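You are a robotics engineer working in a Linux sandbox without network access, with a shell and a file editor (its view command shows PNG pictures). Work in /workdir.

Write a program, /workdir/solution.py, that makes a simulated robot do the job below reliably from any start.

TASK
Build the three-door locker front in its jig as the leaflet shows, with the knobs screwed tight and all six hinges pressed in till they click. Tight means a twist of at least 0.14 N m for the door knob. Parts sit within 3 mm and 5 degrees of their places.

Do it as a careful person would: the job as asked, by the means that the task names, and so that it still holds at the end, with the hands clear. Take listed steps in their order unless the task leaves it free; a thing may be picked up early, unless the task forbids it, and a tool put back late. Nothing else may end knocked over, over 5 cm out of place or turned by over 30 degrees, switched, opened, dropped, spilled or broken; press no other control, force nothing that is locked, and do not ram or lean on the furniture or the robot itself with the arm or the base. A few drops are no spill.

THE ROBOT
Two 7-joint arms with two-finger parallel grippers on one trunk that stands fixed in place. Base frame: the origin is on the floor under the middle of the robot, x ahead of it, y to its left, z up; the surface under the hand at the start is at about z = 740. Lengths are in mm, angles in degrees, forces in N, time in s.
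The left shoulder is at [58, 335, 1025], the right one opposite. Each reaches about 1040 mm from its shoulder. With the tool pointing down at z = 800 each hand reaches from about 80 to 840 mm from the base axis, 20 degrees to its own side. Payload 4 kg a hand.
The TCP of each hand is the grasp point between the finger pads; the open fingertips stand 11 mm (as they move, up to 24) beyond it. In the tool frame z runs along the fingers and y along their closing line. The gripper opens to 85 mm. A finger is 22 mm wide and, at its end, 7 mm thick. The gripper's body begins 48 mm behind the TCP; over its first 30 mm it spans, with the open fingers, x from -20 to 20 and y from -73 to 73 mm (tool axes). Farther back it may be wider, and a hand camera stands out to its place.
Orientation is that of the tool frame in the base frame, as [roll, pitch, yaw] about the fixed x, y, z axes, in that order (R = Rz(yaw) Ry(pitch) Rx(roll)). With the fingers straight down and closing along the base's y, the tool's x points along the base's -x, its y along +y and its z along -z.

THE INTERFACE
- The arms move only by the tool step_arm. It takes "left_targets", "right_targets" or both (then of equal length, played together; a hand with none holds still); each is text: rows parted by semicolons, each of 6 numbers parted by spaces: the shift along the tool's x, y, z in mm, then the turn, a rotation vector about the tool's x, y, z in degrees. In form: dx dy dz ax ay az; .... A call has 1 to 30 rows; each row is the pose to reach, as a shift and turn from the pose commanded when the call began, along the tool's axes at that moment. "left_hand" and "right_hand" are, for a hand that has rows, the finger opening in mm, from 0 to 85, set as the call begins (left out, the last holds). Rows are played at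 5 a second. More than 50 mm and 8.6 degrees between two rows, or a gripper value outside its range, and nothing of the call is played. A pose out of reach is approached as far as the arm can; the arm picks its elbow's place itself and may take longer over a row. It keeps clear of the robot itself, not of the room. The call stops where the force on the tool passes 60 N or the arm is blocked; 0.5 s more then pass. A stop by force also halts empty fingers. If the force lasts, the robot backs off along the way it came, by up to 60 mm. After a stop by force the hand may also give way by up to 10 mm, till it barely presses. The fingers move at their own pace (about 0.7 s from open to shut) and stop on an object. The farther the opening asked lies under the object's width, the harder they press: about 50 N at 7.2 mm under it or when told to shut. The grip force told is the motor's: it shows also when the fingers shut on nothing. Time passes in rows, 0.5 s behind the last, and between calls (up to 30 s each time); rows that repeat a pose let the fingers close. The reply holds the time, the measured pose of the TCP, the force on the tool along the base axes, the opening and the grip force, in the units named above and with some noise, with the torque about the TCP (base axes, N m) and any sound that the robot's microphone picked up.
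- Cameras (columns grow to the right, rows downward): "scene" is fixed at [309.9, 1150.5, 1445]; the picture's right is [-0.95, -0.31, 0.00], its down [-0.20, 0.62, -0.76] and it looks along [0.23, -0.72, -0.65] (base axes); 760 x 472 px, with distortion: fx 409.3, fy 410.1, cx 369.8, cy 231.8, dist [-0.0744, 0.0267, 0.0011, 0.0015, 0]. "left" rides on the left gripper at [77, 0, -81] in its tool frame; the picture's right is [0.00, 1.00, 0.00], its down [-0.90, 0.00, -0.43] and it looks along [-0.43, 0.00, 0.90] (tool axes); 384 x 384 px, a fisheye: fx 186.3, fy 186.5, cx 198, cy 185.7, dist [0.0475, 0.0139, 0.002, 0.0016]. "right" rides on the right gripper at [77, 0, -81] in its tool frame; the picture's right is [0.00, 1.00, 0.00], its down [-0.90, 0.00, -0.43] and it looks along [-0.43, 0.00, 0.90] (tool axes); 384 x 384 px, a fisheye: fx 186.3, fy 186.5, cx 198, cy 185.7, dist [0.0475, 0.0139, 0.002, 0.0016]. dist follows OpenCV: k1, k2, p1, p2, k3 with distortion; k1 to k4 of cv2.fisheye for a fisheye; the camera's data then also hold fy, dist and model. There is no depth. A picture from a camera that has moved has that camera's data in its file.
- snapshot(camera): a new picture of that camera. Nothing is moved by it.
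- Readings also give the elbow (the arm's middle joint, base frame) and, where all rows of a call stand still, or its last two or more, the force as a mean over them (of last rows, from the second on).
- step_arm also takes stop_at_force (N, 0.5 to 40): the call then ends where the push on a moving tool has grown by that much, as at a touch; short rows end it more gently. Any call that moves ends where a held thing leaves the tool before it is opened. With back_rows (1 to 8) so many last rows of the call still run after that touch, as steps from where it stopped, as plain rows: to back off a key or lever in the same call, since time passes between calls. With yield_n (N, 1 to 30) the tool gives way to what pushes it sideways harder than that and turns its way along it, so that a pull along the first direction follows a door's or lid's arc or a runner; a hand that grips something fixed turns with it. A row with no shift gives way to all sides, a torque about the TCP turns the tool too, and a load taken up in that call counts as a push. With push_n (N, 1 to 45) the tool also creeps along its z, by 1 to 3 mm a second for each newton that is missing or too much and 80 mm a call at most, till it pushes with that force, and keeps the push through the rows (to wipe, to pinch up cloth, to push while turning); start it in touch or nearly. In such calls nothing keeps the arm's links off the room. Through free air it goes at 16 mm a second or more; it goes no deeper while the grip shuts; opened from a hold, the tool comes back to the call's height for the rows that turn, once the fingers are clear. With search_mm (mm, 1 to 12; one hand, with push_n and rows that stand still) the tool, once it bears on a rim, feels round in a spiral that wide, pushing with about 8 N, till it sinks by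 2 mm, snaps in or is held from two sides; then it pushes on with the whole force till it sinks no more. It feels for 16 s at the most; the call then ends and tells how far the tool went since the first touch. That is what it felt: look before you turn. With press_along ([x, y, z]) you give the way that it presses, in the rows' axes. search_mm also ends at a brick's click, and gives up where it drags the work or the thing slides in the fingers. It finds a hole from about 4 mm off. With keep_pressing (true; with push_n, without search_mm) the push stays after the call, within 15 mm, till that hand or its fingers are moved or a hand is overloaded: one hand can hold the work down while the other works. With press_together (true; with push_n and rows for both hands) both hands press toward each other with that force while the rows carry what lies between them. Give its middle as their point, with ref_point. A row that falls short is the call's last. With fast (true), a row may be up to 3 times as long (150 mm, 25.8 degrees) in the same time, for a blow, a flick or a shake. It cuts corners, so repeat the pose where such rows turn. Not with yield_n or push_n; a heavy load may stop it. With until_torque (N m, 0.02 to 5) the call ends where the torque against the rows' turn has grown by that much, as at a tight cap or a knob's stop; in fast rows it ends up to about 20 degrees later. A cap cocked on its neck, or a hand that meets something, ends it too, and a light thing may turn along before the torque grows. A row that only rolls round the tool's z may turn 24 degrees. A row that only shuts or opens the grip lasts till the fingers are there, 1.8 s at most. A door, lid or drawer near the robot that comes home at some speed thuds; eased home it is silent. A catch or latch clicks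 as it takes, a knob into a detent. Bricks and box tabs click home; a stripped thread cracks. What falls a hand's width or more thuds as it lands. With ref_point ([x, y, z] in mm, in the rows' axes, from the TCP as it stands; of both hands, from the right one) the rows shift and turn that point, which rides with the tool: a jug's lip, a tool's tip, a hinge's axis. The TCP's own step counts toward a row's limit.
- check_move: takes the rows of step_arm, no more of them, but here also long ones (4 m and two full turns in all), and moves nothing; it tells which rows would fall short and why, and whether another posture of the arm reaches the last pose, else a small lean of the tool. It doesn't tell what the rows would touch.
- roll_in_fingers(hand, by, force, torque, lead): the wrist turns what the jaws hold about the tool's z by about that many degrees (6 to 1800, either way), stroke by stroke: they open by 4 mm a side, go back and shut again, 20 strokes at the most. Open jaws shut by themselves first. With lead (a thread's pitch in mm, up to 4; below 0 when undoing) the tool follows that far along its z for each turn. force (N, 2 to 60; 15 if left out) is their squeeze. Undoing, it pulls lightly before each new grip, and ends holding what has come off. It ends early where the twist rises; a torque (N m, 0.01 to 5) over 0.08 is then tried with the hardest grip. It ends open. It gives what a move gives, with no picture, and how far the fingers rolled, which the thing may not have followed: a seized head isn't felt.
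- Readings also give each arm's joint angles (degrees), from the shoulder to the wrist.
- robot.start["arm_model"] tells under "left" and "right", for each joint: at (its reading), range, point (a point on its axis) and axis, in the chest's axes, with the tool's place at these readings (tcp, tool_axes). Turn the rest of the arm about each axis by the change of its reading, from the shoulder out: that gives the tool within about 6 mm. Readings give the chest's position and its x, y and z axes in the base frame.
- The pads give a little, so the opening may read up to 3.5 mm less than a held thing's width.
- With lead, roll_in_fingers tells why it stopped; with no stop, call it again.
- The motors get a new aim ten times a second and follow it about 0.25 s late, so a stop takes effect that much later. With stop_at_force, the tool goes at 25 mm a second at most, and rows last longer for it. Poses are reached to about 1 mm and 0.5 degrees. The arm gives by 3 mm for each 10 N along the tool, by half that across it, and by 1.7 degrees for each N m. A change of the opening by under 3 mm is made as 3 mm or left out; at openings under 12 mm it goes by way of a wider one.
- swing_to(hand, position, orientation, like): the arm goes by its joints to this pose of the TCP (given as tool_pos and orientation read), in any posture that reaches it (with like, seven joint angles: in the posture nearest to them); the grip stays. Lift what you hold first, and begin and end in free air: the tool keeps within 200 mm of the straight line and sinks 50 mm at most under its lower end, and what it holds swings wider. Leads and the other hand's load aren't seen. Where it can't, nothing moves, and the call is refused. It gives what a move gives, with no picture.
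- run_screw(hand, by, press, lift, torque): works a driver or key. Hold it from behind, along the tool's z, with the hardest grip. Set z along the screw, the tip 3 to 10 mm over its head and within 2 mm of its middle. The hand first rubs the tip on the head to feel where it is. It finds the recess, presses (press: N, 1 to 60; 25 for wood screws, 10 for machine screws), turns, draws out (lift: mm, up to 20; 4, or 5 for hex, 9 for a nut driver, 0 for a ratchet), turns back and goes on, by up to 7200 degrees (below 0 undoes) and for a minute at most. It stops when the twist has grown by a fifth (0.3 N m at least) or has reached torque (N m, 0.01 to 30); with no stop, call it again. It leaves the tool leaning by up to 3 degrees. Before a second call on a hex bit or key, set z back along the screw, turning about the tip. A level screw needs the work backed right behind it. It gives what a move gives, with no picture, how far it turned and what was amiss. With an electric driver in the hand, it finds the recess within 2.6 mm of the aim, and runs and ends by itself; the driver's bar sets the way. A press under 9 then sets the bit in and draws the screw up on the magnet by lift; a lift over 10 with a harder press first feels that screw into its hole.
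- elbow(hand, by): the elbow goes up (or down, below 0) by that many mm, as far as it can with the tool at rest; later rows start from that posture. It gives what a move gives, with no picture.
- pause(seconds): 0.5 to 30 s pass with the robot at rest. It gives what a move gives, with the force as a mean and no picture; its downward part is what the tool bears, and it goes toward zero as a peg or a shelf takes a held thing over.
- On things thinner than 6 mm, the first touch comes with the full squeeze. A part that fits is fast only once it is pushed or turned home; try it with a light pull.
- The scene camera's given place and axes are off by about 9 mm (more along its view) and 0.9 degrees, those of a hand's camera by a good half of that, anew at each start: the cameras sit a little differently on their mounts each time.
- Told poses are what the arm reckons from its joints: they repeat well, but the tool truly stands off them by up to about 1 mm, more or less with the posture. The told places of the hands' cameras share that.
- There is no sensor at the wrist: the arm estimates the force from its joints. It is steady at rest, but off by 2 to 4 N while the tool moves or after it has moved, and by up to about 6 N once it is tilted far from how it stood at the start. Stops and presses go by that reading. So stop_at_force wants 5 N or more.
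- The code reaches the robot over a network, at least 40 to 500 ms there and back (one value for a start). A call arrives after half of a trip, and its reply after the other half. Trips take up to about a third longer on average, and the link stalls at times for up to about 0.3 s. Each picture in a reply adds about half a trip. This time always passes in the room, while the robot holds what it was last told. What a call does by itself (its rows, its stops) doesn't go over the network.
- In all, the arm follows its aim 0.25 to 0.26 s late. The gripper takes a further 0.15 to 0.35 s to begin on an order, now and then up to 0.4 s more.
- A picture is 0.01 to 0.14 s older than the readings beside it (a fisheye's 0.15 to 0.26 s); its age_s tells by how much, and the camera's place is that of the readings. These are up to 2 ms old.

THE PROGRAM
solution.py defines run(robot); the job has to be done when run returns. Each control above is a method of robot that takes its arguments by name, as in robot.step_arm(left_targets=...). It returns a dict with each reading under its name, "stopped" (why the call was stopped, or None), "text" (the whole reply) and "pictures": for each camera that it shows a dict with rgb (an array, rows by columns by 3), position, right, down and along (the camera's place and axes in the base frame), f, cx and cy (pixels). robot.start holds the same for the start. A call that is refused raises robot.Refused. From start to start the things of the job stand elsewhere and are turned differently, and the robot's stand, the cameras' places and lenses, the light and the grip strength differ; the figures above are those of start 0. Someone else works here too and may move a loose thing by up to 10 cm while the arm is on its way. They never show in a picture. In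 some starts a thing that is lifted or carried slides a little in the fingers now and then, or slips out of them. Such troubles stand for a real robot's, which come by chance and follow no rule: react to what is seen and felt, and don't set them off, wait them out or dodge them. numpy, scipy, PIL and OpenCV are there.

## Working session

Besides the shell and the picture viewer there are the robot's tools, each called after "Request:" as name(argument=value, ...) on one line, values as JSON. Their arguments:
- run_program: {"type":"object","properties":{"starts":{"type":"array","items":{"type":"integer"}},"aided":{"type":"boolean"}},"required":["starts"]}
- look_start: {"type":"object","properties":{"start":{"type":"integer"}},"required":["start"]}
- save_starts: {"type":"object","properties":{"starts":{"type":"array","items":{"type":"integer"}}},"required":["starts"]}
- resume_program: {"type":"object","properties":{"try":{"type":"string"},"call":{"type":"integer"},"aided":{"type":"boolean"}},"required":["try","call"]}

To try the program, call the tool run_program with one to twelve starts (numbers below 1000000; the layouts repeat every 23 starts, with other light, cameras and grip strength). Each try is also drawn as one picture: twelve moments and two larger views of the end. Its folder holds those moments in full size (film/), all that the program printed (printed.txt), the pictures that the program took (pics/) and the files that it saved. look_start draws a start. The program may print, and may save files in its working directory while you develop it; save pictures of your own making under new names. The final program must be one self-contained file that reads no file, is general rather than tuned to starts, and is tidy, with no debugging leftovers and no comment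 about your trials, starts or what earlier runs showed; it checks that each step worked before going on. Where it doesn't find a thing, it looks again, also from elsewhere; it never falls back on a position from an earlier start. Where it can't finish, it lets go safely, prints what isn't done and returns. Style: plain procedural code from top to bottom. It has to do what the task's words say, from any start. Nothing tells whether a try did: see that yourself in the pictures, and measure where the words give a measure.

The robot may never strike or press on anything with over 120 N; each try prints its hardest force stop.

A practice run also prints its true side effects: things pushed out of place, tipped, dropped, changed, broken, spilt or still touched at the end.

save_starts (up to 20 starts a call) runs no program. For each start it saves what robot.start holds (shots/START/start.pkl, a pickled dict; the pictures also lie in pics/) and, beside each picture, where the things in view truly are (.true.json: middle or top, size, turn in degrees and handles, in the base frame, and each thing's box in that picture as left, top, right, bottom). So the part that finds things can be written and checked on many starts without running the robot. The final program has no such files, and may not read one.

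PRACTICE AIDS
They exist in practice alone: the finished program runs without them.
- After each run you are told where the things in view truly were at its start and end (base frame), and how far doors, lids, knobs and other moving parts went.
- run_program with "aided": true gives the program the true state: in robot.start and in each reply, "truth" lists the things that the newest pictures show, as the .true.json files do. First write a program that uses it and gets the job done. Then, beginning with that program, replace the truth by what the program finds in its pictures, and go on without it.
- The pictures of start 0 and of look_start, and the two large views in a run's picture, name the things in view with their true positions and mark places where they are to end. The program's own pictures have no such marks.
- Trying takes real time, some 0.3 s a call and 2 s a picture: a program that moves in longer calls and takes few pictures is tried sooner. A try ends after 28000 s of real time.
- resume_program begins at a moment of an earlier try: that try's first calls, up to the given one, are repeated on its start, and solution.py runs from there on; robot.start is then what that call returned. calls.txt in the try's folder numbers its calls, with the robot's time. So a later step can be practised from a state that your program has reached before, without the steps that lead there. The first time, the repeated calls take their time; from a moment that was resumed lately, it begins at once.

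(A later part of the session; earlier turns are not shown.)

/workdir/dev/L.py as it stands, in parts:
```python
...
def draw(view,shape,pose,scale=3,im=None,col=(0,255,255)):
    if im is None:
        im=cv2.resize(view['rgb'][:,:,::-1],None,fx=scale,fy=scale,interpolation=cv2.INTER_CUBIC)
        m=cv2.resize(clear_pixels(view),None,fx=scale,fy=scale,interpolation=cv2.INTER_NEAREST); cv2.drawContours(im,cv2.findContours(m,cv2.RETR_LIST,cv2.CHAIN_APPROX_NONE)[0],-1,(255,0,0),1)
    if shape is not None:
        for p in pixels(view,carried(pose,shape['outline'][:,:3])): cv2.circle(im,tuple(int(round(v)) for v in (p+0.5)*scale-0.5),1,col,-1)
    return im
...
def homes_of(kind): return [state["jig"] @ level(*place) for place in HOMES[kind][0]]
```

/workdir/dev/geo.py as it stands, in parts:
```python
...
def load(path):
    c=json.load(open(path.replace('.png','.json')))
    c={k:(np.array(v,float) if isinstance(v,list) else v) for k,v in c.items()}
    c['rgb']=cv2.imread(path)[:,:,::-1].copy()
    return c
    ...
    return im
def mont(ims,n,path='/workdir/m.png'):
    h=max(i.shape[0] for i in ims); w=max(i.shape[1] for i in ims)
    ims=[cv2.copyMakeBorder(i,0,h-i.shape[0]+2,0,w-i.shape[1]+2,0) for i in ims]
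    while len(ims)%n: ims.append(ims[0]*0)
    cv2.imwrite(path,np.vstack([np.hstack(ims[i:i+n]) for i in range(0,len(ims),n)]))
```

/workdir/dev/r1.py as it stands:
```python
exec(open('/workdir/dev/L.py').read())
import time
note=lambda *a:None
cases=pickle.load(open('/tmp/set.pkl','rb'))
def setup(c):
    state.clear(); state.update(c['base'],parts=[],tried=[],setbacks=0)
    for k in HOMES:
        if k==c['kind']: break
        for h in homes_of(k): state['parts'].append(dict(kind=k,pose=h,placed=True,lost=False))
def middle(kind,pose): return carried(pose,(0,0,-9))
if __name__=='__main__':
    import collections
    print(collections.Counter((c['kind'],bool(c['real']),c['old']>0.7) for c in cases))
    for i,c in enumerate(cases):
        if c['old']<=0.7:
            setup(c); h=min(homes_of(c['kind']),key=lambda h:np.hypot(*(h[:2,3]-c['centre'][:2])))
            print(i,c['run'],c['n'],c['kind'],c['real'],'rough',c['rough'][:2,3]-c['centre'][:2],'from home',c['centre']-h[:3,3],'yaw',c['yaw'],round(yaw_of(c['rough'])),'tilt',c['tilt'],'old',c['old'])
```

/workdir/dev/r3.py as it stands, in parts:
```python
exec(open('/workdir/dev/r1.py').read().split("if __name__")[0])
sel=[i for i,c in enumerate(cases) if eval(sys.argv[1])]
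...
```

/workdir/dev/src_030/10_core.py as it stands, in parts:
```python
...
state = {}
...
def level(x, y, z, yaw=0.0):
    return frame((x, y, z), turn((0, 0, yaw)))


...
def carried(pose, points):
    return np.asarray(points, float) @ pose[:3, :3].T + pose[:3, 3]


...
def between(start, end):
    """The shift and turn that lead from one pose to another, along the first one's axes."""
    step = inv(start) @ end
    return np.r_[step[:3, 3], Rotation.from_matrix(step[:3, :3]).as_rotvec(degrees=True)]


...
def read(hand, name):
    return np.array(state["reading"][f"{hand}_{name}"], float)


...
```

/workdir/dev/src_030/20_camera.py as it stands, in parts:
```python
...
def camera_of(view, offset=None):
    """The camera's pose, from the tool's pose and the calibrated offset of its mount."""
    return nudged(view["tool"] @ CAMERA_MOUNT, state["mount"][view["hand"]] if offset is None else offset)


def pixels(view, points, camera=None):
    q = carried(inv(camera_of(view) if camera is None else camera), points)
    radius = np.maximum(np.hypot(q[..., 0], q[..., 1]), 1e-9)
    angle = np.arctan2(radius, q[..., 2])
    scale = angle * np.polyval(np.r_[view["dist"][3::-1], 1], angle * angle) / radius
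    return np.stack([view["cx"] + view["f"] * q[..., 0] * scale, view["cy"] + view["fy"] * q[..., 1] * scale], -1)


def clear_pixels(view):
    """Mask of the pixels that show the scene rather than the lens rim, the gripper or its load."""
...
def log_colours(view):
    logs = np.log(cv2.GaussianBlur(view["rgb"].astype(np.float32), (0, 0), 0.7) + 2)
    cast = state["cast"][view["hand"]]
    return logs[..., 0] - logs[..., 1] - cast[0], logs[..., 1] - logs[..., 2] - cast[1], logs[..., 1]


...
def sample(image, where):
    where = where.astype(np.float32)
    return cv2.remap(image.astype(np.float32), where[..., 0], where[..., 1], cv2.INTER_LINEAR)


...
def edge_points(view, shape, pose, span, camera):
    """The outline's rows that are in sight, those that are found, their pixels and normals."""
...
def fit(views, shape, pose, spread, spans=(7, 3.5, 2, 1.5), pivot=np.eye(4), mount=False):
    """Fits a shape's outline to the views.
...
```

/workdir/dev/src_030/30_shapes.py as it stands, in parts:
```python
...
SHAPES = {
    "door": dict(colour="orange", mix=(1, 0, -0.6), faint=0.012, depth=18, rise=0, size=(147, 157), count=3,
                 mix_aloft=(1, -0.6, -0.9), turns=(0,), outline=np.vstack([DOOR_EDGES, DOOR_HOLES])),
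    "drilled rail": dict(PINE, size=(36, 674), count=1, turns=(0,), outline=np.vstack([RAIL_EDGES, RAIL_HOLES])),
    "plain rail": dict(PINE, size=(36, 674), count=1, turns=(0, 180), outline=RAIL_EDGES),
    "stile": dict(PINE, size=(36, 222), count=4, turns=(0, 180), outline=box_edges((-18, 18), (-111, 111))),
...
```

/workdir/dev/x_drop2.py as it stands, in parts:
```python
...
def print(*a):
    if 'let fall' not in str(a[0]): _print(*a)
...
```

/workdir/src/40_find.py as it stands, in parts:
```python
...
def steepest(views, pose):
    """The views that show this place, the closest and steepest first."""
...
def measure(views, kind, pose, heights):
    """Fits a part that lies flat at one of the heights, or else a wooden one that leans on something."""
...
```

Request:
run_program(starts=[12,5,9,17,2], aided=true)

```text
start 12: the program ran to its end; ended at 679 s after 362 calls; force stops 0; side effects: none; picture: runs/032_start12/film.png
truly, at the start (base frame, mm): plain rail middle [284.0, 121.0, 749.0], turned -90.0 degrees; drilled rail middle [382.0, 144.0, 749.0], turned -91.0 degrees; stile middle [754.0, 565.0, 749.0], turned 180.0 degrees; stile middle [720.0, 303.0, 749.0], turned 5.0 degrees; stile middle [713.0, 27.0, 749.0], turned 1.0 degrees; stile middle [811.0, -171.0, 749.0], turned 103.0 degrees; locker door middle [380.0, 638.0, 777.0], turned -88.0 degrees; locker door middle [570.0, 638.0, 777.0], turned -93.0 degrees; locker door middle [540.0, -318.0, 777.0], turned -88.0 degrees; door knob middle [649.0, -218.0, 753.0], turned -91.0 degrees; door knob middle [653.0, -292.0, 753.0], turned -60.0 degrees; door knob middle [749.0, -396.0, 753.0], turned -109.0 degrees; knock-in hinge middle [325.0, -256.0, 755.0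], turned -90.0 degrees; knock-in hinge middle [325.0, -318.0, 755.0], turned -90.0 degrees; knock-in hinge middle [325.0, -380.0, 755.0], turned -90.0 degrees; knock-in hinge middle [399.0, -256.0, 755.0], turned -90.0 degrees
truly, at the end (base frame, mm): plain rail middle [457.0, 160.0, 758.0], turned -90.0 degrees; drilled rail middle [643.0, 161.0, 758.0], turned -90.0 degrees; stile middle [550.0, 455.0, 758.0], turned 90.0 degrees; stile middle [551.0, 259.0, 758.0], turned -90.0 degrees; stile middle [550.0, 62.0, 758.0], turned 90.0 degrees; stile middle [551.0, -133.0, 758.0], turned 90.0 degrees; locker door middle [550.0, 357.0, 763.0], turned -89.0 degrees; locker door middle [550.0, 161.0, 763.0], turned -90.0 degrees; locker door middle [550.0, -35.0, 763.0], turned -90.0 degrees; door knob middle [649.0, -218.0, 753.0], turned -91.0 degrees; door knob middle [653.0, -292.0, 753.0], turned -60.0 degrees; door knob middle [749.0, -396.0, 753.0], turned -109.0 degrees; knock-in hinge middle [325.0, -256.0, 755.0], turned -90.0 degrees; knock-in hinge middle [325.0, -318.0, 755.0], turned -90.0 degrees; knock-in hinge middle [325.0, -380.0, 755.0], turned -90.0 degrees; knock-in hinge middle [399.0, -256.0, 755.0], turned -90.0 degrees

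start 5: the program ran to its end; ended at 629 s after 344 calls; force stops 0; side effects: none; picture: runs/032_start5/film.png
truly, at the start (base frame, mm): plain rail middle [256.0, 182.0, 749.0], turned -90.0 degrees; drilled rail middle [324.0, 229.0, 749.0], turned -91.0 degrees; stile middle [757.0, 574.0, 749.0], turned -140.0 degrees; stile middle [674.0, 334.0, 749.0], turned -2.0 degrees; stile middle [678.0, 82.0, 749.0], turned 2.0 degrees; stile middle [741.0, -144.0, 749.0], turned -85.0 degrees; locker door middle [330.0, 688.0, 777.0], turned -88.0 degrees; locker door middle [520.0, 688.0, 777.0], turned -93.0 degrees; locker door middle [490.0, -268.0, 777.0], turned -88.0 degrees; door knob middle [695.0, -222.0, 753.0], turned -75.0 degrees; door knob middle [611.0, -219.0, 753.0], turned -78.0 degrees; door knob middle [631.0, -358.0, 753.0], turned -109.0 degrees; knock-in hinge middle [275.0, -206.0, 755.0], turned -90.0 degrees; knock-in hinge middle [275.0, -268.0, 755.0], turned -90.0 degrees; knock-in hinge middle [275.0, -330.0, 755.0], turned -90.0 degrees; knock-in hinge middle [349.0, -206.0, 755.0], turned -90.0 degrees
truly, at the end (base frame, mm): plain rail middle [407.0, 210.0, 758.0], turned -90.0 degrees; drilled rail middle [593.0, 211.0, 758.0], turned -90.0 degrees; stile middle [500.0, 505.0, 758.0], turned -90.0 degrees; stile middle [499.0, 309.0, 758.0], turned -90.0 degrees; stile middle [499.0, 112.0, 758.0], turned 90.0 degrees; stile middle [500.0, -83.0, 758.0], turned 90.0 degrees; locker door middle [499.0, 209.0, 764.0], turned -90.0 degrees; locker door middle [499.0, 408.0, 763.0], turned -90.0 degrees; locker door middle [499.0, 14.0, 764.0], turned -90.0 degrees; door knob middle [695.0, -222.0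, 753.0], turned -75.0 degrees; door knob middle [611.0, -219.0, 753.0], turned -78.0 degrees; door knob middle [631.0, -358.0, 753.0], turned -109.0 degrees; knock-in hinge middle [275.0, -206.0, 755.0], turned -90.0 degrees; knock-in hinge middle [275.0, -268.0, 755.0], turned -90.0 degrees; knock-in hinge middle [275.0, -330.0, 755.0], turned -90.0 degrees; knock-in hinge middle [349.0, -206.0, 755.0], turned -90.0 degrees
Setback: the fingers met something at a stile.
Setback: step_arm was refused: row 14 steps farther than a row can; nothing moved.

start 9: the program ran to its end; ended at 1160 s after 524 calls; force stops 0; side effects: none; picture: runs/032_start9/film.png
truly, at the start (base frame, mm): plain rail middle [242.0, 257.0, 749.0], turned -89.0 degrees; drilled rail middle [332.0, 234.0, 749.0], turned -91.0 degrees; stile middle [756.0, 618.0, 749.0], turned -52.0 degrees; stile middle [668.0, 408.0, 749.0], turned -164.0 degrees; stile middle [665.0, 89.0, 749.0], turned 13.0 degrees; stile middle [791.0, -143.0, 749.0], turned 65.0 degrees; locker door middle [330.0, 738.0, 777.0], turned -88.0 degrees; locker door middle [520.0, 738.0, 777.0], turned -93.0 degrees; locker door middle [490.0, -218.0, 777.0], turned -88.0 degrees; door knob middle [628.0, -152.0, 753.0], turned -74.0 degrees; door knob middle [669.0, -246.0, 753.0], turned -115.0 degrees; door knob middle [601.0, -314.0, 753.0], turned -95.0 degrees; knock-in hinge middle [275.0, -156.0, 755.0], turned -90.0 degrees; knock-in hinge middle [275.0, -218.0, 755.0], turned -90.0 degrees; knock-in hinge middle [275.0, -280.0, 755.0], turned -90.0 degrees; knock-in hinge middle [349.0, -156.0, 755.0], turned -90.0 degrees
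truly, at the end (base frame, mm): plain rail middle [407.0, 260.0, 758.0], turned -90.0 degrees; drilled rail middle [593.0, 260.0, 758.0], turned -90.0 degrees; stile middle [500.0, 554.0, 758.0], turned -90.0 degrees; stile middle [500.0, 359.0, 758.0], turned -90.0 degrees; stile middle [501.0, 162.0, 758.0], turned 90.0 degrees; stile middle [500.0, -34.0, 758.0], turned 90.0 degrees; locker door middle [499.0, 261.0, 764.0], turned -90.0 degrees; locker door middle [500.0, 456.0, 764.0], turned -89.0 degrees; locker door middle [500.0, 64.0, 764.0], turned -90.0 degrees; door knob middle [628.0, -152.0, 753.0], turned -74.0 degrees; door knob middle [669.0, -246.0, 753.0], turned -115.0 degrees; door knob middle [601.0, -314.0, 753.0], turned -95.0 degrees; knock-in hinge middle [275.0, -156.0, 755.0], turned -90.0 degrees; knock-in hinge middle [275.0, -218.0, 755.0], turned -90.0 degrees; knock-in hinge middle [275.0, -280.0, 755.0], turned -90.0 degrees; knock-in hinge middle [349.0, -156.0, 755.0], turned -90.0 degrees
Setback: the left hand did not get where it was sent (stopped in row 4 (left hand): the held thing left the tool; the commanded pose is now the measured one).
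Setback: a stile did not come up with the fingers.
Setback: a stile did not come up with the fingers.
Setback: a stile is not where it was.
Setback: the fingers missed a door.
Setback: the right hand did not get where it was sent (stopped in row 5 (right hand): the held thing left the tool; the commanded pose is now the measured one).
Setback: the left hand did not get where it was sent (stopped in row 6 (left hand): the held thing left the tool; the commanded pose is now the measured one).

start 17: the program ran to its end; ended at 1180 s after 504 calls; force stops 0; side effects: none; picture: runs/032_start17/film.png
truly, at the start (base frame, mm): plain rail middle [419.0, 185.0, 749.0], turned -90.0 degrees; drilled rail middle [491.0, 120.0, 749.0], turned -88.0 degrees; stile middle [890.0, 539.0, 749.0], turned -74.0 degrees; stile middle [855.0, 335.0, 749.0], turned -2.0 degrees; stile middle [973.0, -185.0, 749.0], turned -8.0 degrees; stile middle [845.0, -199.0, 749.0], turned 13.0 degrees; locker door middle [480.0, 638.0, 777.0], turned -88.0 degrees; locker door middle [670.0, 638.0, 777.0], turned -93.0 degrees; locker door middle [640.0, -318.0, 777.0], turned -88.0 degrees; door knob middle [750.0, -245.0, 753.0], turned 21.0 degrees; door knob middle [766.0, -324.0, 753.0], turned -94.0 degrees; door knob middle [734.0, -434.0, 753.0], turned -86.0 degrees; knock-in hinge middle [425.0, -256.0, 755.0], turned -90.0 degrees; knock-in hinge middle [425.0, -318.0, 755.0], turned -90.0 degrees; knock-in hinge middle [425.0, -380.0, 755.0], turned -90.0 degrees; knock-in hinge middle [499.0, -256.0, 755.0], turned -90.0 degrees
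truly, at the end (base frame, mm): plain rail middle [557.0, 160.0, 758.0], turned -90.0 degrees; drilled rail middle [743.0, 160.0, 758.0], turned -90.0 degrees; stile middle [650.0, 454.0, 758.0], turned -90.0 degrees; stile middle [650.0, 258.0, 758.0], turned 90.0 degrees; stile middle [650.0, -134.0, 758.0], turned 90.0 degrees; stile middle [650.0, 62.0, 758.0], turned 90.0 degrees; locker door middle [649.0, 357.0, 764.0], turned -90.0 degrees; locker door middle [650.0, 160.0, 764.0], turned -90.0 degrees; locker door middle [650.0, -35.0, 764.0], turned -90.0 degrees; door knob middle [750.0, -245.0, 753.0], turned 21.0 degrees; door knob middle [766.0, -324.0, 753.0], turned -94.0 degrees; door knob middle [734.0, -434.0, 753.0], turned -86.0 degrees; knock-in hinge middle [425.0, -256.0, 755.0], turned -90.0 degrees; knock-in hinge middle [425.0, -318.0, 755.0], turned -90.0 degrees; knock-in hinge middle [425.0, -380.0, 755.0], turned -90.0 degrees; knock-in hinge middle [499.0, -256.0, 755.0], turned -90.0 degrees
Setback: a drilled rail did not come up with the fingers.
Setback: the right hand did not get where it was sent (stopped in row 23 (right hand): the held thing left the tool; the commanded pose is now the measured one).
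Setback: the right hand did not get where it was sent (stopped in row 16 (right hand): the held thing left the tool; the commanded pose is now the measured one).

start 2: the program ran to its end; ended at 953 s after 497 calls; force stops 0; side effects: none; picture: runs/032_start2/film.png
truly, at the start (base frame, mm): plain rail middle [366.0, 325.0, 749.0], turned -90.0 degrees; drilled rail middle [436.0, 331.0, 749.0], turned -88.0 degrees; stile middle [890.0, 757.0, 749.0], turned -13.0 degrees; stile middle [764.0, 468.0, 749.0], turned 4.0 degrees; stile middle [753.0, 194.0, 749.0], turned 4.0 degrees; stile middle [815.0, -112.0, 749.0], turned -174.0 degrees; locker door middle [430.0, 788.0, 777.0], turned -88.0 degrees; locker door middle [620.0, 788.0, 777.0], turned -93.0 degrees; locker door middle [590.0, -168.0, 777.0], turned -88.0 degrees; door knob middle [746.0, -82.0, 753.0], turned -105.0 degrees; door knob middle [723.0, -167.0, 753.0], turned -94.0 degrees; door knob middle [717.0, -273.0, 753.0], turned -101.0 degrees; knock-in hinge middle [375.0, -106.0, 755.0], turned -90.0 degrees; knock-in hinge middle [375.0, -168.0, 755.0], turned -90.0 degrees; knock-in hinge middle [375.0, -230.0, 755.0], turned -90.0 degrees; knock-in hinge middle [449.0, -106.0, 755.0], turned -90.0 degrees
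truly, at the end (base frame, mm): plain rail middle [507.0, 310.0, 758.0], turned -90.0 degrees; drilled rail middle [693.0, 310.0, 758.0], turned -90.0 degrees; stile middle [600.0, 604.0, 758.0], turned -90.0 degrees; stile middle [600.0, 408.0, 758.0], turned 90.0 degrees; stile middle [601.0, 212.0, 758.0], turned -90.0 degrees; stile middle [600.0, 16.0, 758.0], turned 90.0 degrees; locker door middle [601.0, 310.0, 764.0], turned -90.0 degrees; locker door middle [600.0, 505.0, 764.0], turned -90.0 degrees; locker door middle [601.0, 114.0, 764.0], turned -90.0 degrees; door knob middle [746.0, -82.0, 753.0], turned -105.0 degrees; door knob middle [723.0, -167.0, 753.0], turned -94.0 degrees; door knob middle [717.0, -273.0, 753.0], turned -101.0 degrees; knock-in hinge middle [375.0, -106.0, 755.0], turned -90.0 degrees; knock-in hinge middle [375.0, -168.0, 755.0], turned -90.0 degrees; knock-in hinge middle [375.0, -230.0, 755.0], turned -90.0 degrees; knock-in hinge middle [449.0, -106.0, 755.0], turned -90.0 degrees
Setback: a drilled rail did not come up with the fingers.
Setback: a drilled rail did not come up with the fingers.
```

```bash
cd /workdir; grep -n -B14 -A8 "refused" runs/032_start5/notes.txt | cut -c1-330; echo; grep -n -E "SETBACK|DROP|step|examined|truth|inspect" runs/032_start9/notes.txt | cut -c1-200 | sed -n 1,110p
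```

```text
89-[204 t375 v68] inspect stile [-0.   -0.21  0.    0.    0.    0.  ] 0.91
90-[206 t377 v69] verify stile [-0.1   1.34 -1.07 -1.03 -0.3  -0.02] 0.93
91-[206 t377 v69] step stile relay right 0.00 [500.15 -82.1 ] [301.75  -7.32] 0.00
92-[209 t386 v70] inspect stile [-0.11  0.31 -0.66 -0.32 -0.    0.2 ] 0.98
93-[212 t392 v70] take stile [-0.1  -0.24 -1.28  0.1   0.07 -0.31] 36.0
94-[215 t395 v71] load stile [-0.03 -0.82  0.44  0.1   0.91 -0.17] 0.88
95-[217 t402 v71] laid [ 0.12  0.63 -0.19 -0.07 -0.3   0.03]
96-[219 t405 v71] step stile fit right 0.00 [301.63  -7.95] [499.4  -84.32] 0.00
97-[221 t409 v72] mark [-92.64   0.85] 0.97
98-[221 t409 v72] mark [93.    0.14] 0.62
99-[223 t412 v73] inspect stile [ 0.04 -0.41  0.    0.    0.    0.06] 0.98
100-[225 t416 v73] SETBACK the fingers met something at a stile 
101-[231 t426 v74] FAILED MOVE [400.8, 729.2, 950.5] [-180.0, 0.0, 0.0] F [0.2, -0.2, 0.2] M [0.12, 0.07, 0.07] w 69.90 []
102-[231 t426 v74] [-61.2  35.3 -20.1  77.4  12.2  69.4  40.2] goal [ 182.27  -16.51 1062.  ] [131.53   0.     0.  ] 2
103:[231 t426 v74] SETBACK step_arm was refused: row 14 steps farther than a row can; nothing moved 
104-[239 t440 v78] examined stile [286.75  76.68] [287.65  77.53 758.  ] 0.00 0.99
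105-[239 t440 v78]    truth [288.0, 78.0, 749.0] -179.00 tilt 0 [740.0, 758.0] mine yaw 1.00
106-[239 t440 v78] step stile fit right 0.00 [287.65  77.53] [499.4  -84.32] 0.00
107-[242 t449 v79] mark [-92.74   0.85] 0.97
108-[242 t449 v79] mark [93.53  0.24] 0.97
109-[244 t453 v80] inspect stile [-0.03 -0.01  0.    0.    0.   -0.03] 0.98
110-[247 t459 v80] take stile [ 0.07  0.28 -0.44  0.   -0.   -0.24] 36.0
111-[250 t462 v81] load stile [-0.2  -0.17 -0.17 -0.27 -0.25 -0.21] 0.97

21:[46 t90 v19] step plain rail fit right 0.00 [241.19 256.43] [406. 259.] 0.00
23:[54 t132 v22] inspect plain rail [ 0.41 -0.21  0.    0.    0.    0.1 ] 0.98
29:[70 t160 v25] step drilled rail fit left 0.00 [331.28 234.51] [593.01 259.79] 0.00
31:[77 t180 v28] inspect drilled rail [ 0.68 -0.07  0.    0.    0.   -0.01] 0.87
36:[84 t193 v29] SETBACK the left hand did not get where it was sent (stopped in row 4 (left hand): the held thing left the tool; the commanded pose is now the measured one) 
37:[94 t212 v33] examined drilled rail [337.96 241.11] [336.47 233.93 758.  ] 0.00 0.85
38:[94 t212 v33]    truth [337.0, 234.0, 749.0] -92.00 tilt 0 [740.0, 758.0] mine yaw -1.63
39:[94 t212 v33] step drilled rail fit left 0.00 [336.47 233.93] [592.96 260.14] 0.00
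41:[100 t227 v36] inspect drilled rail [ 0.1   0.36  0.    0.    0.   -0.03] 0.96
47:[115 t254 v39] step stile fit left 0.00 [667.35 408.44] [499.67 358.31] 0.00
50:[119 t264 v41] inspect stile [ 0.49 -0.02  0.    0.    0.   -0.02] 0.97
53:[128 t281 v42] DROP stile [0.21 2.15] 33.56 [499.74 358.4  767.  ]
54:[128 t281 v42] SETBACK a stile was let fall 
55:[138 t297 v46] examined stile [460.76 361.31] [499.86 359.03 771.38] 15.64 0.94
56:[138 t297 v46]    truth [500.0, 361.0, 763.0] -90.00 tilt 16 [749.0, 776.0] mine yaw -89.91
57:[138 t297 v46] step stile fit left 0.00 [664.47  88.73] [499.86 162.31] 0.00
60:[142 t310 v48] inspect stile [0.95 0.78 0.   0.   0.   0.14] 0.97
63:[151 t328 v49] DROP stile [1.33 0.35] 23.93 [499.63 162.33 767.  ]
64:[151 t328 v49] SETBACK a stile was let fall 
65:[161 t344 v53] examined stile [493.76 163.31] [500.57 162.41 767.  ] 0.00 0.86
66:[161 t344 v53]    truth [501.0, 162.0, 758.0] 90.00 tilt 0 [749.0, 767.0] mine yaw -90.06
67:[161 t344 v53] step stile fit left 0.00 [500.57 162.41] [499.86 162.31] 0.00
68:[163 t353 v54] inspect stile [-0.08  0.05  0.    0.    0.    0.24] 0.86
70:[165 t356 v55] step stile fit left 4.00 [755.17 618.46] [499.47 554.31] 0.00
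73:[169 t364 v57] inspect stile [ 0.26 -0.16  0.    0.    0.   -0.12] 0.97
76:[178 t382 v58] DROP stile [-0.43  0.89] 29.67 [499.41 554.45 767.  ]
77:[178 t382 v58] SETBACK a stile was let fall 
78:[188 t397 v62] examined stile [460.76 553.31] [499.35 554.23 770.54] 13.23 0.89
79:[188 t397 v62]    truth [499.0, 556.0, 762.0] -90.00 tilt 15 [749.0, 776.0] mine yaw -89.80
80:[188 t397 v62] step stile fit right 4.00 [ 790.86 -143.52] [500.05 -33.69] 0.00
83:[193 t419 v64] inspect stile [0.19 0.23 0.   0.   0.   0.13] 0.98
86:[202 t437 v65] DROP stile [-1.33 -1.16] 23.20 [499.81 -33.73 767.  ]
87:[202 t437 v65] SETBACK a stile was let fall 
88:[212 t453 v69] examined stile [460.76 -34.69] [499.94 -33.02 775.44] 9.99 0.99
89:[212 t453 v69]    truth [499.0, -34.0, 767.0] 89.00 tilt 10 [752.0, 782.0] mine yaw -90.78
90:[212 t453 v69] step stile relay right 8.00 [499.86 359.03] [301.76 355.31] 0.00
91:[214 t463 v70] inspect stile [ 0.11  0.57 -0.5  -0.29 -0.   -0.09] 0.98
93:[218 t473 v70] SETBACK a stile did not come up with the fingers 
94:[229 t496 v74] examined stile [478.76 364.31] [499.89 361.42 771.98] 15.06 0.94
95:[229 t496 v74]    truth [500.0, 364.0, 763.0] -90.00 tilt 17 [749.0, 777.0] mine yaw -90.42
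96:[229 t496 v74] step stile relay left 19.00 [499.89 361.42] [301.76 355.31] 0.00
97:[231 t505 v75] inspect stile [ 0.05  0.35  0.56  0.1  -0.    0.06] 0.97
101:[241 t528 v76] step stile fit left 8.00 [302.61 354.74] [499.67 358.31] 0.00
104:[245 t538 v78] inspect stile [-0.41 -0.85  0.    0.    0.   -0.19] 0.97
106:[249 t546 v78] SETBACK a stile did not come up with the fingers 
107:[259 t565 v82] examined stile [301.76 355.31] [303.12 354.33 758.  ] 0.00 0.97
108:[259 t565 v82]    truth [304.0, 355.0, 749.0] 180.00 tilt 0 [740.0, 758.0] mine yaw -0.18
109:[259 t565 v82] step stile fit left 11.50 [303.12 354.33] [499.67 358.31] 0.00
112:[263 t576 v84] inspect stile [ 0.61  0.93  0.    0.    0.   -0.1 ] 0.98
118:[278 t604 v87] step stile relay left 0.00 [499.35 554.23] [301.76 511.31] 0.00
119:[280 t608 v88] inspect stile [-0.2   0.56  1.06 -1.26 -0.    0.14] 0.97
123:[290 t631 v89] step stile fit left 0.00 [302.25 511.54] [499.47 554.31] 0.00
126:[294 t640 v91] inspect stile [ 0.22 -0.15  0.    0.    0.   -0.08] 0.97
132:[309 t668 v94] step stile relay right 0.00 [499.94 -33.02] [691.76 -34.69] 0.00
133:[312 t676 v95] inspect stile [-1.68  0.68 -4.36 -0.11  0.    0.56] 0.54
134:[312 t676 v95] SETBACK a stile is not where it was 
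135:[320 t690 v99] examined stile [460.76 -34.69] [500.15 -33.62 767.  ] 0.00 0.89
136:[320 t690 v99]    truth [500.0, -33.0, 758.0] 90.00 tilt 0 [749.0, 767.0] mine yaw -90.09
137:[320 t690 v99] step stile fit right 0.00 [500.15 -33.62] [500.05 -33.69] 0.00
138:[322 t698 v100] inspect stile [-0.3  -0.08  0.    0.    0.   -0.07] 0.86
140:[324 t701 v101] step door fit right 0 [ 490.69 -218.36] [499.96  64.31] 0.00
143:[328 t709 v103] inspect door [-0.62  0.47  0.    0.    0.   -0.12] 0.98
146:[337 t727 v104] DROP door [-4.77  0.54] 32.11 [500.32  64.   767.  ]
147:[337 t727 v104] SETBACK a door was let fall 
148:[348 t750 v108] examined door [493.76  64.31] [495.36  64.68 775.38] 7.68 0.78
149:[348 t750 v108]    truth [495.0, 64.0, 773.0] -90.00 tilt 7 [749.0, 797.0] mine yaw -0.39
150:[348 t750 v108] step door fit left 0 [518.97 738.38] [499.57 456.31] 0.00
153:[352 t767 v110] inspect door [ 0.73 -0.05  0.    0.    0.   -0.15] 0.98
156:[361 t785 v111] DROP door [ 0.23 -0.55] 24.28 [499.45 456.32 767.  ]
157:[361 t785 v111] SETBACK a door was let fall 
158:[371 t801 v115] examined door [499.76 457.31] [499.48 456.25 767.  ] 0.00 0.69
159:[371 t801 v115]    truth [500.0, 456.0, 764.0] -89.00 tilt 0 [749.0, 778.0] mine yaw -179.73
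160:[371 t801 v115] step door fit left 0 [329.47 738.52] [499.76 260.31] 0.00
163:[375 t821 v117] inspect door [-0.01 -0.13  0.    0.    0.   -0.07] 0.93
166:[384 t841 v118] DROP door [-1.28  2.  ] 23.41 [499.94 260.21 767.  ]
167:[384 t841 v118] SETBACK a door was let fall 
168:[394 t857 v122] examined door [499.76 265.31] [500.02 262.22 774.57] 6.48 0.76
169:[394 t857 v122]    truth [500.0, 262.0, 772.0] -89.00 tilt 7 [749.0, 796.0] mine yaw 0.98
170:[394 t857 v122] step door fit left 0 [499.48 456.25] [499.57 456.31] 0.00
173:[399 t878 v124] inspect door [-0.33 -0.58  0.    0.    0.   -0.06] 0.58
175:[402 t885 v124] SETBACK the fingers missed a door 
176:[412 t903 v128] examined door [499.76 457.31] [499.48 456.19 767.  ] 0.00 0.75
177:[412 t903 v128]    truth [500.0, 456.0, 764.0] -89.00 tilt 0 [749.0, 778.0] mine yaw 0.23
178:[412 t903 v128] step door fit left 0 [499.48 456.19] [499.57 456.31] 0.00
179:[414 t915 v129] inspect door [-0.18 -0.05  0.    0.    0.    0.04] 0.78
181:[416 t918 v130] step door relay right 0 [500.02 262.22] [271.76 277.31] 0.00
182:[419 t930 v131] inspect door [-0.   -0.13  0.89  0.35  0.05 -0.09] 0.95
187:[426 t943 v132] SETBACK the right hand did not get where it was sent (stopped in row 5 (right hand): the held thing left the tool; the commanded pose is now the measured one) 
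188:[437 t966 v136] examined door [457.76 268.31] [456.49 268.65 784.45] 0.45 0.81
189:[437 t966 v136]    truth [456.0, 269.0, 781.0] -88.00 tilt 0 [767.0, 796.0] mine yaw 1.76
190:[437 t966 v136] step door relay right 0 [456.49 268.65] [271.76 277.31] 0.00
191:[440 t983 v137] inspect door [-0.82  0.01  0.06  0.67 -1.6   0.12] 0.92
195:[450 t1005 v138] step door fit right 0 [271.69 278.06] [499.76 260.31] 0.00
198:[454 t1013 v140] inspect door [ 0.8  -0.22  0.    0.    0.   -0.09] 0.98
204:[469 t1039 v143] step door relay left 0 [495.36  64.68] [271.76  82.31] 0.00
205:[472 t1051 v144] inspect door [ 0.03  0.06  0.14  0.36 -0.57 -0.03] 0.82
209:[482 t1072 v145] step door fit left 0 [271.97  82.53] [499.96  64.31] 0.00
212:[486 t1080 v147] inspect door [ 0.21  0.35  0.    0.    0.   -0.05] 0.98
217:[493 t1093 v148] SETBACK the left hand did not get where it was sent (stopped in row 6 (left hand): the held thing left the tool; the commanded pose is now the measured one) 
218:[503 t1111 v152] examined door [307.76  79.31] [300.19  78.51 761.55] 3.12 0.74
219:[503 t1111 v152]    truth [300.0, 78.0, 759.0] -88.00 tilt 4 [740.0, 778.0] mine yaw 2.01
220:[503 t1111 v152] step door fit left 0 [300.19  78.51] [499.96  64.31] 0.00
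223:[507 t1127 v154] inspect door [-0.51 -0.07  0.13  0.11 -0.22 -0.06] 0.86
```

```bash
cd /workdir; cat > dev/r4.py <<'EOF'
exec(open('/workdir/dev/r1.py').read().split("if __name__")[0])
V=load('032_start9'); views=V[113:116]
for p in state['parts']:
    if p['kind']=='door': p['placed']=True
h=homes_of('door')[2]; S=SHAPES['door']; ims=[]
state['parts']=[p for p in state['parts'] if p['kind']!='door']
for yaw in (0,90,180,270):
    p,s=measure(views,'door',h@level(0,0,0,yaw),[767]); print(yaw,between(h,p),s)
    for roll in (0,):
        p,s=fit(views,S,p,(6,6,8,6,6,3)); out=[]
        for v in views:
            ins,rows,at,nm=edge_points(v,S,p,1.5,camera_of(v)); e=((pixels(v,carried(p,rows[:,:3]))-at)*nm).sum(1)
            out.append(' '.join(f"{(ins[:,7]==g).sum()}/{(rows[:,7]==g).sum()}/{(abs(e[rows[:,7]==g])<1.2).sum()}" for g in (0,1,2)))
        print('    ',round(s,2),out)
    if yaw==180: ims=[draw(v,S,p,2) for v in views]
cv2.imwrite('/workdir/m.png',np.hstack(ims))
EOF
python3 dev/r4.py 2>/dev/null
```

```text
0 [-0.12 -0.14  0.    0.    0.    0.17] 0.6734200657154414
     0.67 ['39/29/29 49/42/42 24/13/13', '104/102/102 98/95/95 24/21/21', '104/96/96 49/37/37 24/17/17']
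90 [ 6.11  3.48  0.    0.    0.   90.15] 0.3103418637741913
     0.36 ['52/43/43 39/14/14 24/7/7', '104/64/64 98/60/60 24/6/6', '52/42/42 98/46/46 24/7/7']
180 [  -0.1    -0.07    0.     -0.     -0.   -179.79] 0.6867176307935219
     0.69 ['39/30/30 49/43/43 20/13/13', '104/102/102 98/95/95 24/19/19', '104/96/96 49/37/37 24/16/16']
270 [  6.19  -2.15   0.    -0.    -0.   -90.23] 0.40581827649239327
     0.37 ['52/43/43 37/15/15 24/8/8', '104/55/55 98/62/62 24/10/10', '52/27/27 98/58/58 24/7/7']
```

View /workdir/m.png

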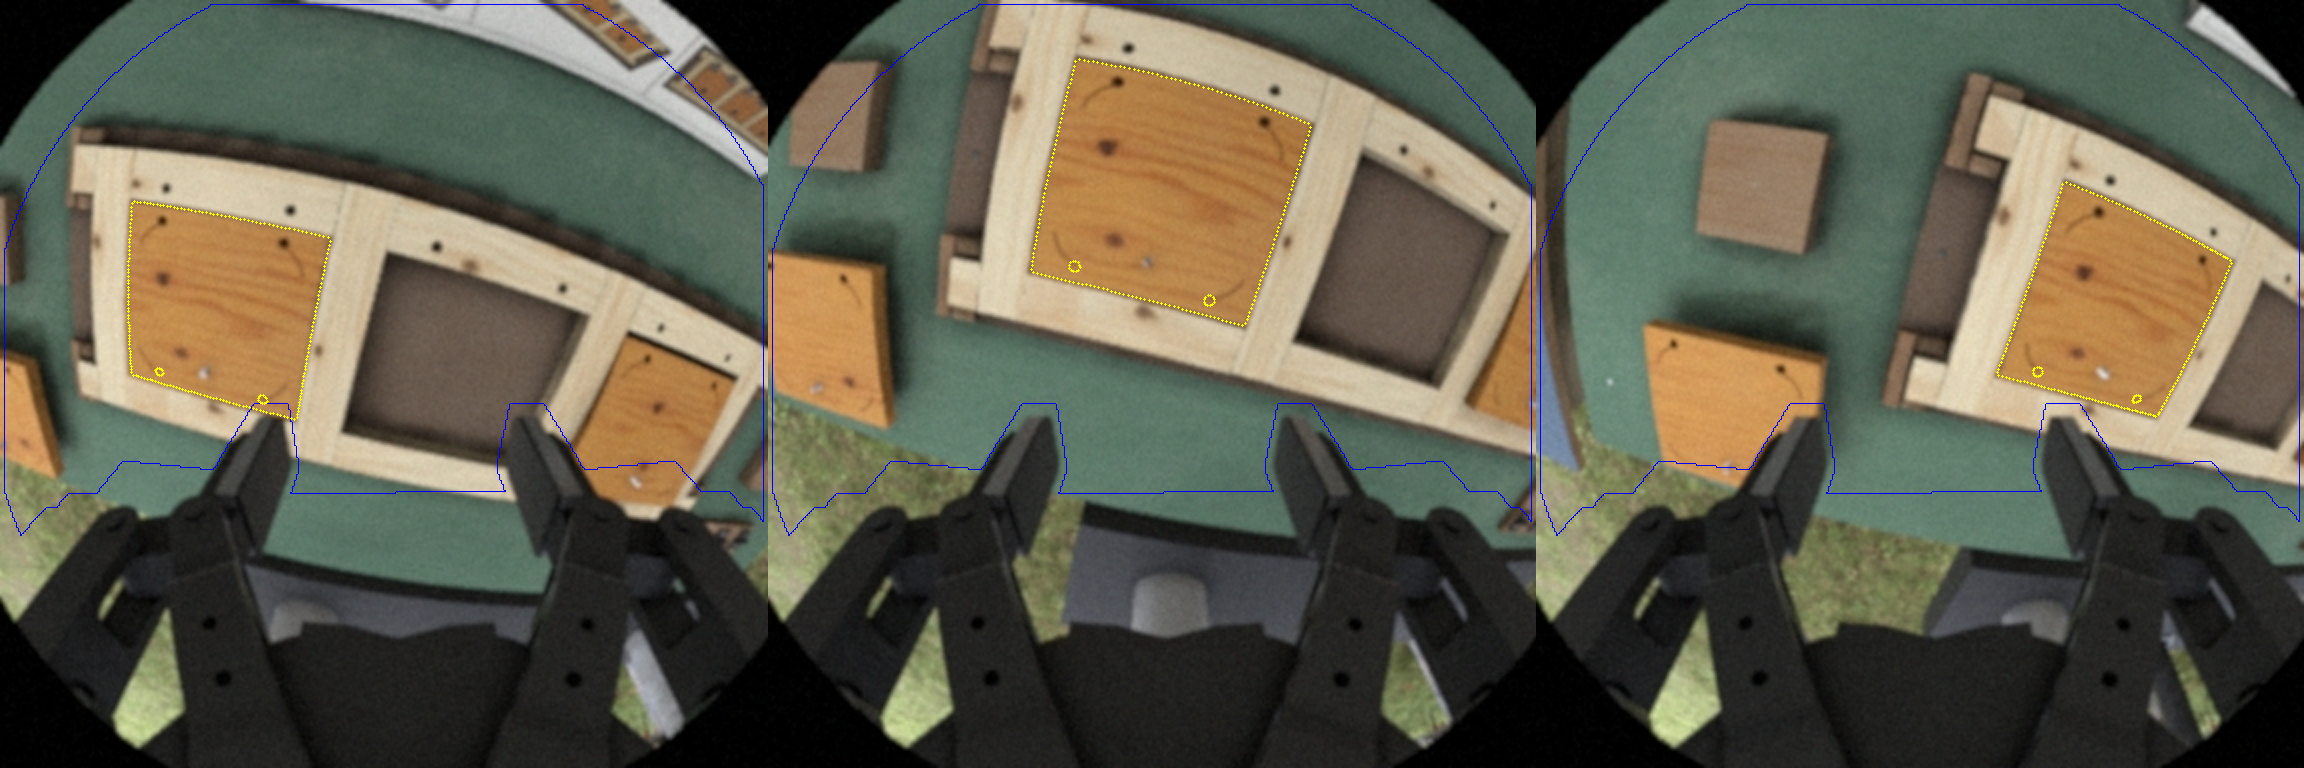

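```bash
cd /workdir; grep -l "missed a door" runs/0[12]*/notes.txt runs/030*/notes.txt 2>/dev/null; cat > dev/r5.py <<'EOF'
exec(open('/workdir/dev/L.py').read())
note=lambda *a:None
def darkness(views, kind, pose):
    rims = SHAPES[kind]["outline"][SHAPES[kind]["outline"][:, 7] == 2]
    places = carried(pose, [rims[:, :3] + offset * rims[:, 3:6] for offset in (3, -3.8)])
    steps=[]
    for view in views:
        where = pixels(view, places)
        around, middle = sample(log_colours(view)[2], where)
        steps += list((around - middle)[sample(clear_pixels(view), where).min(0) > 0.99])
    return np.median(steps) if steps else 0
for run in sorted(glob.glob('runs/030_start*')):
    try: d=pickle.load(open(run+'/log.pkl','rb'))
    except Exception as e: print(run,'no log'); continue
    state.clear(); state.update(pickle.loads(d['marks']['known'])); views=d['views'][:20]; o=run[-3:]
    for p in state['parts']:
        if p['kind'] in('door','drilled rail'):
            v=steepest(views,p['pose'])[:1]; o+=' | '+p['kind'][:2]
            for yaw in (0,180):
                q,s=measure(v,p['kind'],p['pose']@level(0,0,0,yaw),[p['pose'][2,3]]); o+=' %.2f(%.2f)'%(s,darkness(v,p['kind'],q))
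    print(o,flush=True)
V=load('032_start9'); h=homes_of('door')[2]; print([darkness(V[113:116],'door',h@level(0,0,0,y)) for y in (0,90,180,270)])
EOF
python3 dev/r5.py
```

```text
470 | do 0.98(0.89) 0.61(0.07) | do 0.93(0.00) 0.42(-0.01) | do 0.66(0.00) 0.40(0.08) | dr 0.80(0.82) 0.32(-0.01)
471 | do 0.66(0.00) 0.45(0.09) | do 0.66(0.00) 0.37(0.01) | dr 0.87(0.70) 0.44(-0.00) | do 0.67(0.75) 0.56(0.09)
472 | do 0.97(1.44) 0.48(0.07) | do 0.94(0.00) 0.42(0.03) | do 0.96(0.97) 0.69(0.08) | dr 0.76(0.51) 0.42(-0.01)
473 | do 0.98(0.76) 0.69(0.06) | do 0.92(1.28) 0.45(0.06) | do 0.92(1.27) 0.56(-0.00) | dr 0.82(0.47) 0.43(-0.01)
474 | do 0.97(1.16) 0.48(0.07) | do 0.94(0.00) 0.50(-0.02) | do 0.96(1.10) 0.77(0.09) | dr 0.91(0.55) 0.36(-0.02)
475 | do 0.98(0.89) 0.66(0.08) | do 0.96(1.34) 0.45(0.07) | do 0.89(1.26) 0.48(0.05) | dr 0.81(0.44) 0.31(-0.00)
476 | do 0.97(1.21) 0.42(0.01) | do 0.66(0.00) 0.40(0.10) | dr 0.88(1.41) 0.32(-0.00)
477 | do 0.66(0.00) 0.45(0.06) | do 0.95(0.90) 0.48(0.02) | do 0.96(1.20) 0.50(0.10) | dr 0.82(0.93) 0.34(-0.00)
478 | do 0.99(1.25) 0.64(0.08) | do 0.92(1.38) 0.40(0.07) | do 0.66(0.00) 0.42(0.02) | dr 0.93(0.84) 0.35(-0.00)
479 | do 0.96(1.16) 0.42(0.09) | do 0.91(0.00) 0.45(0.03) | do 0.90(0.73) 0.69(0.08) | dr 0.88(0.31) 0.31(-0.01)
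[np.float32(0.91139233), np.float32(0.122401476), np.float32(0.07633424), np.float32(0.08237839)]
```

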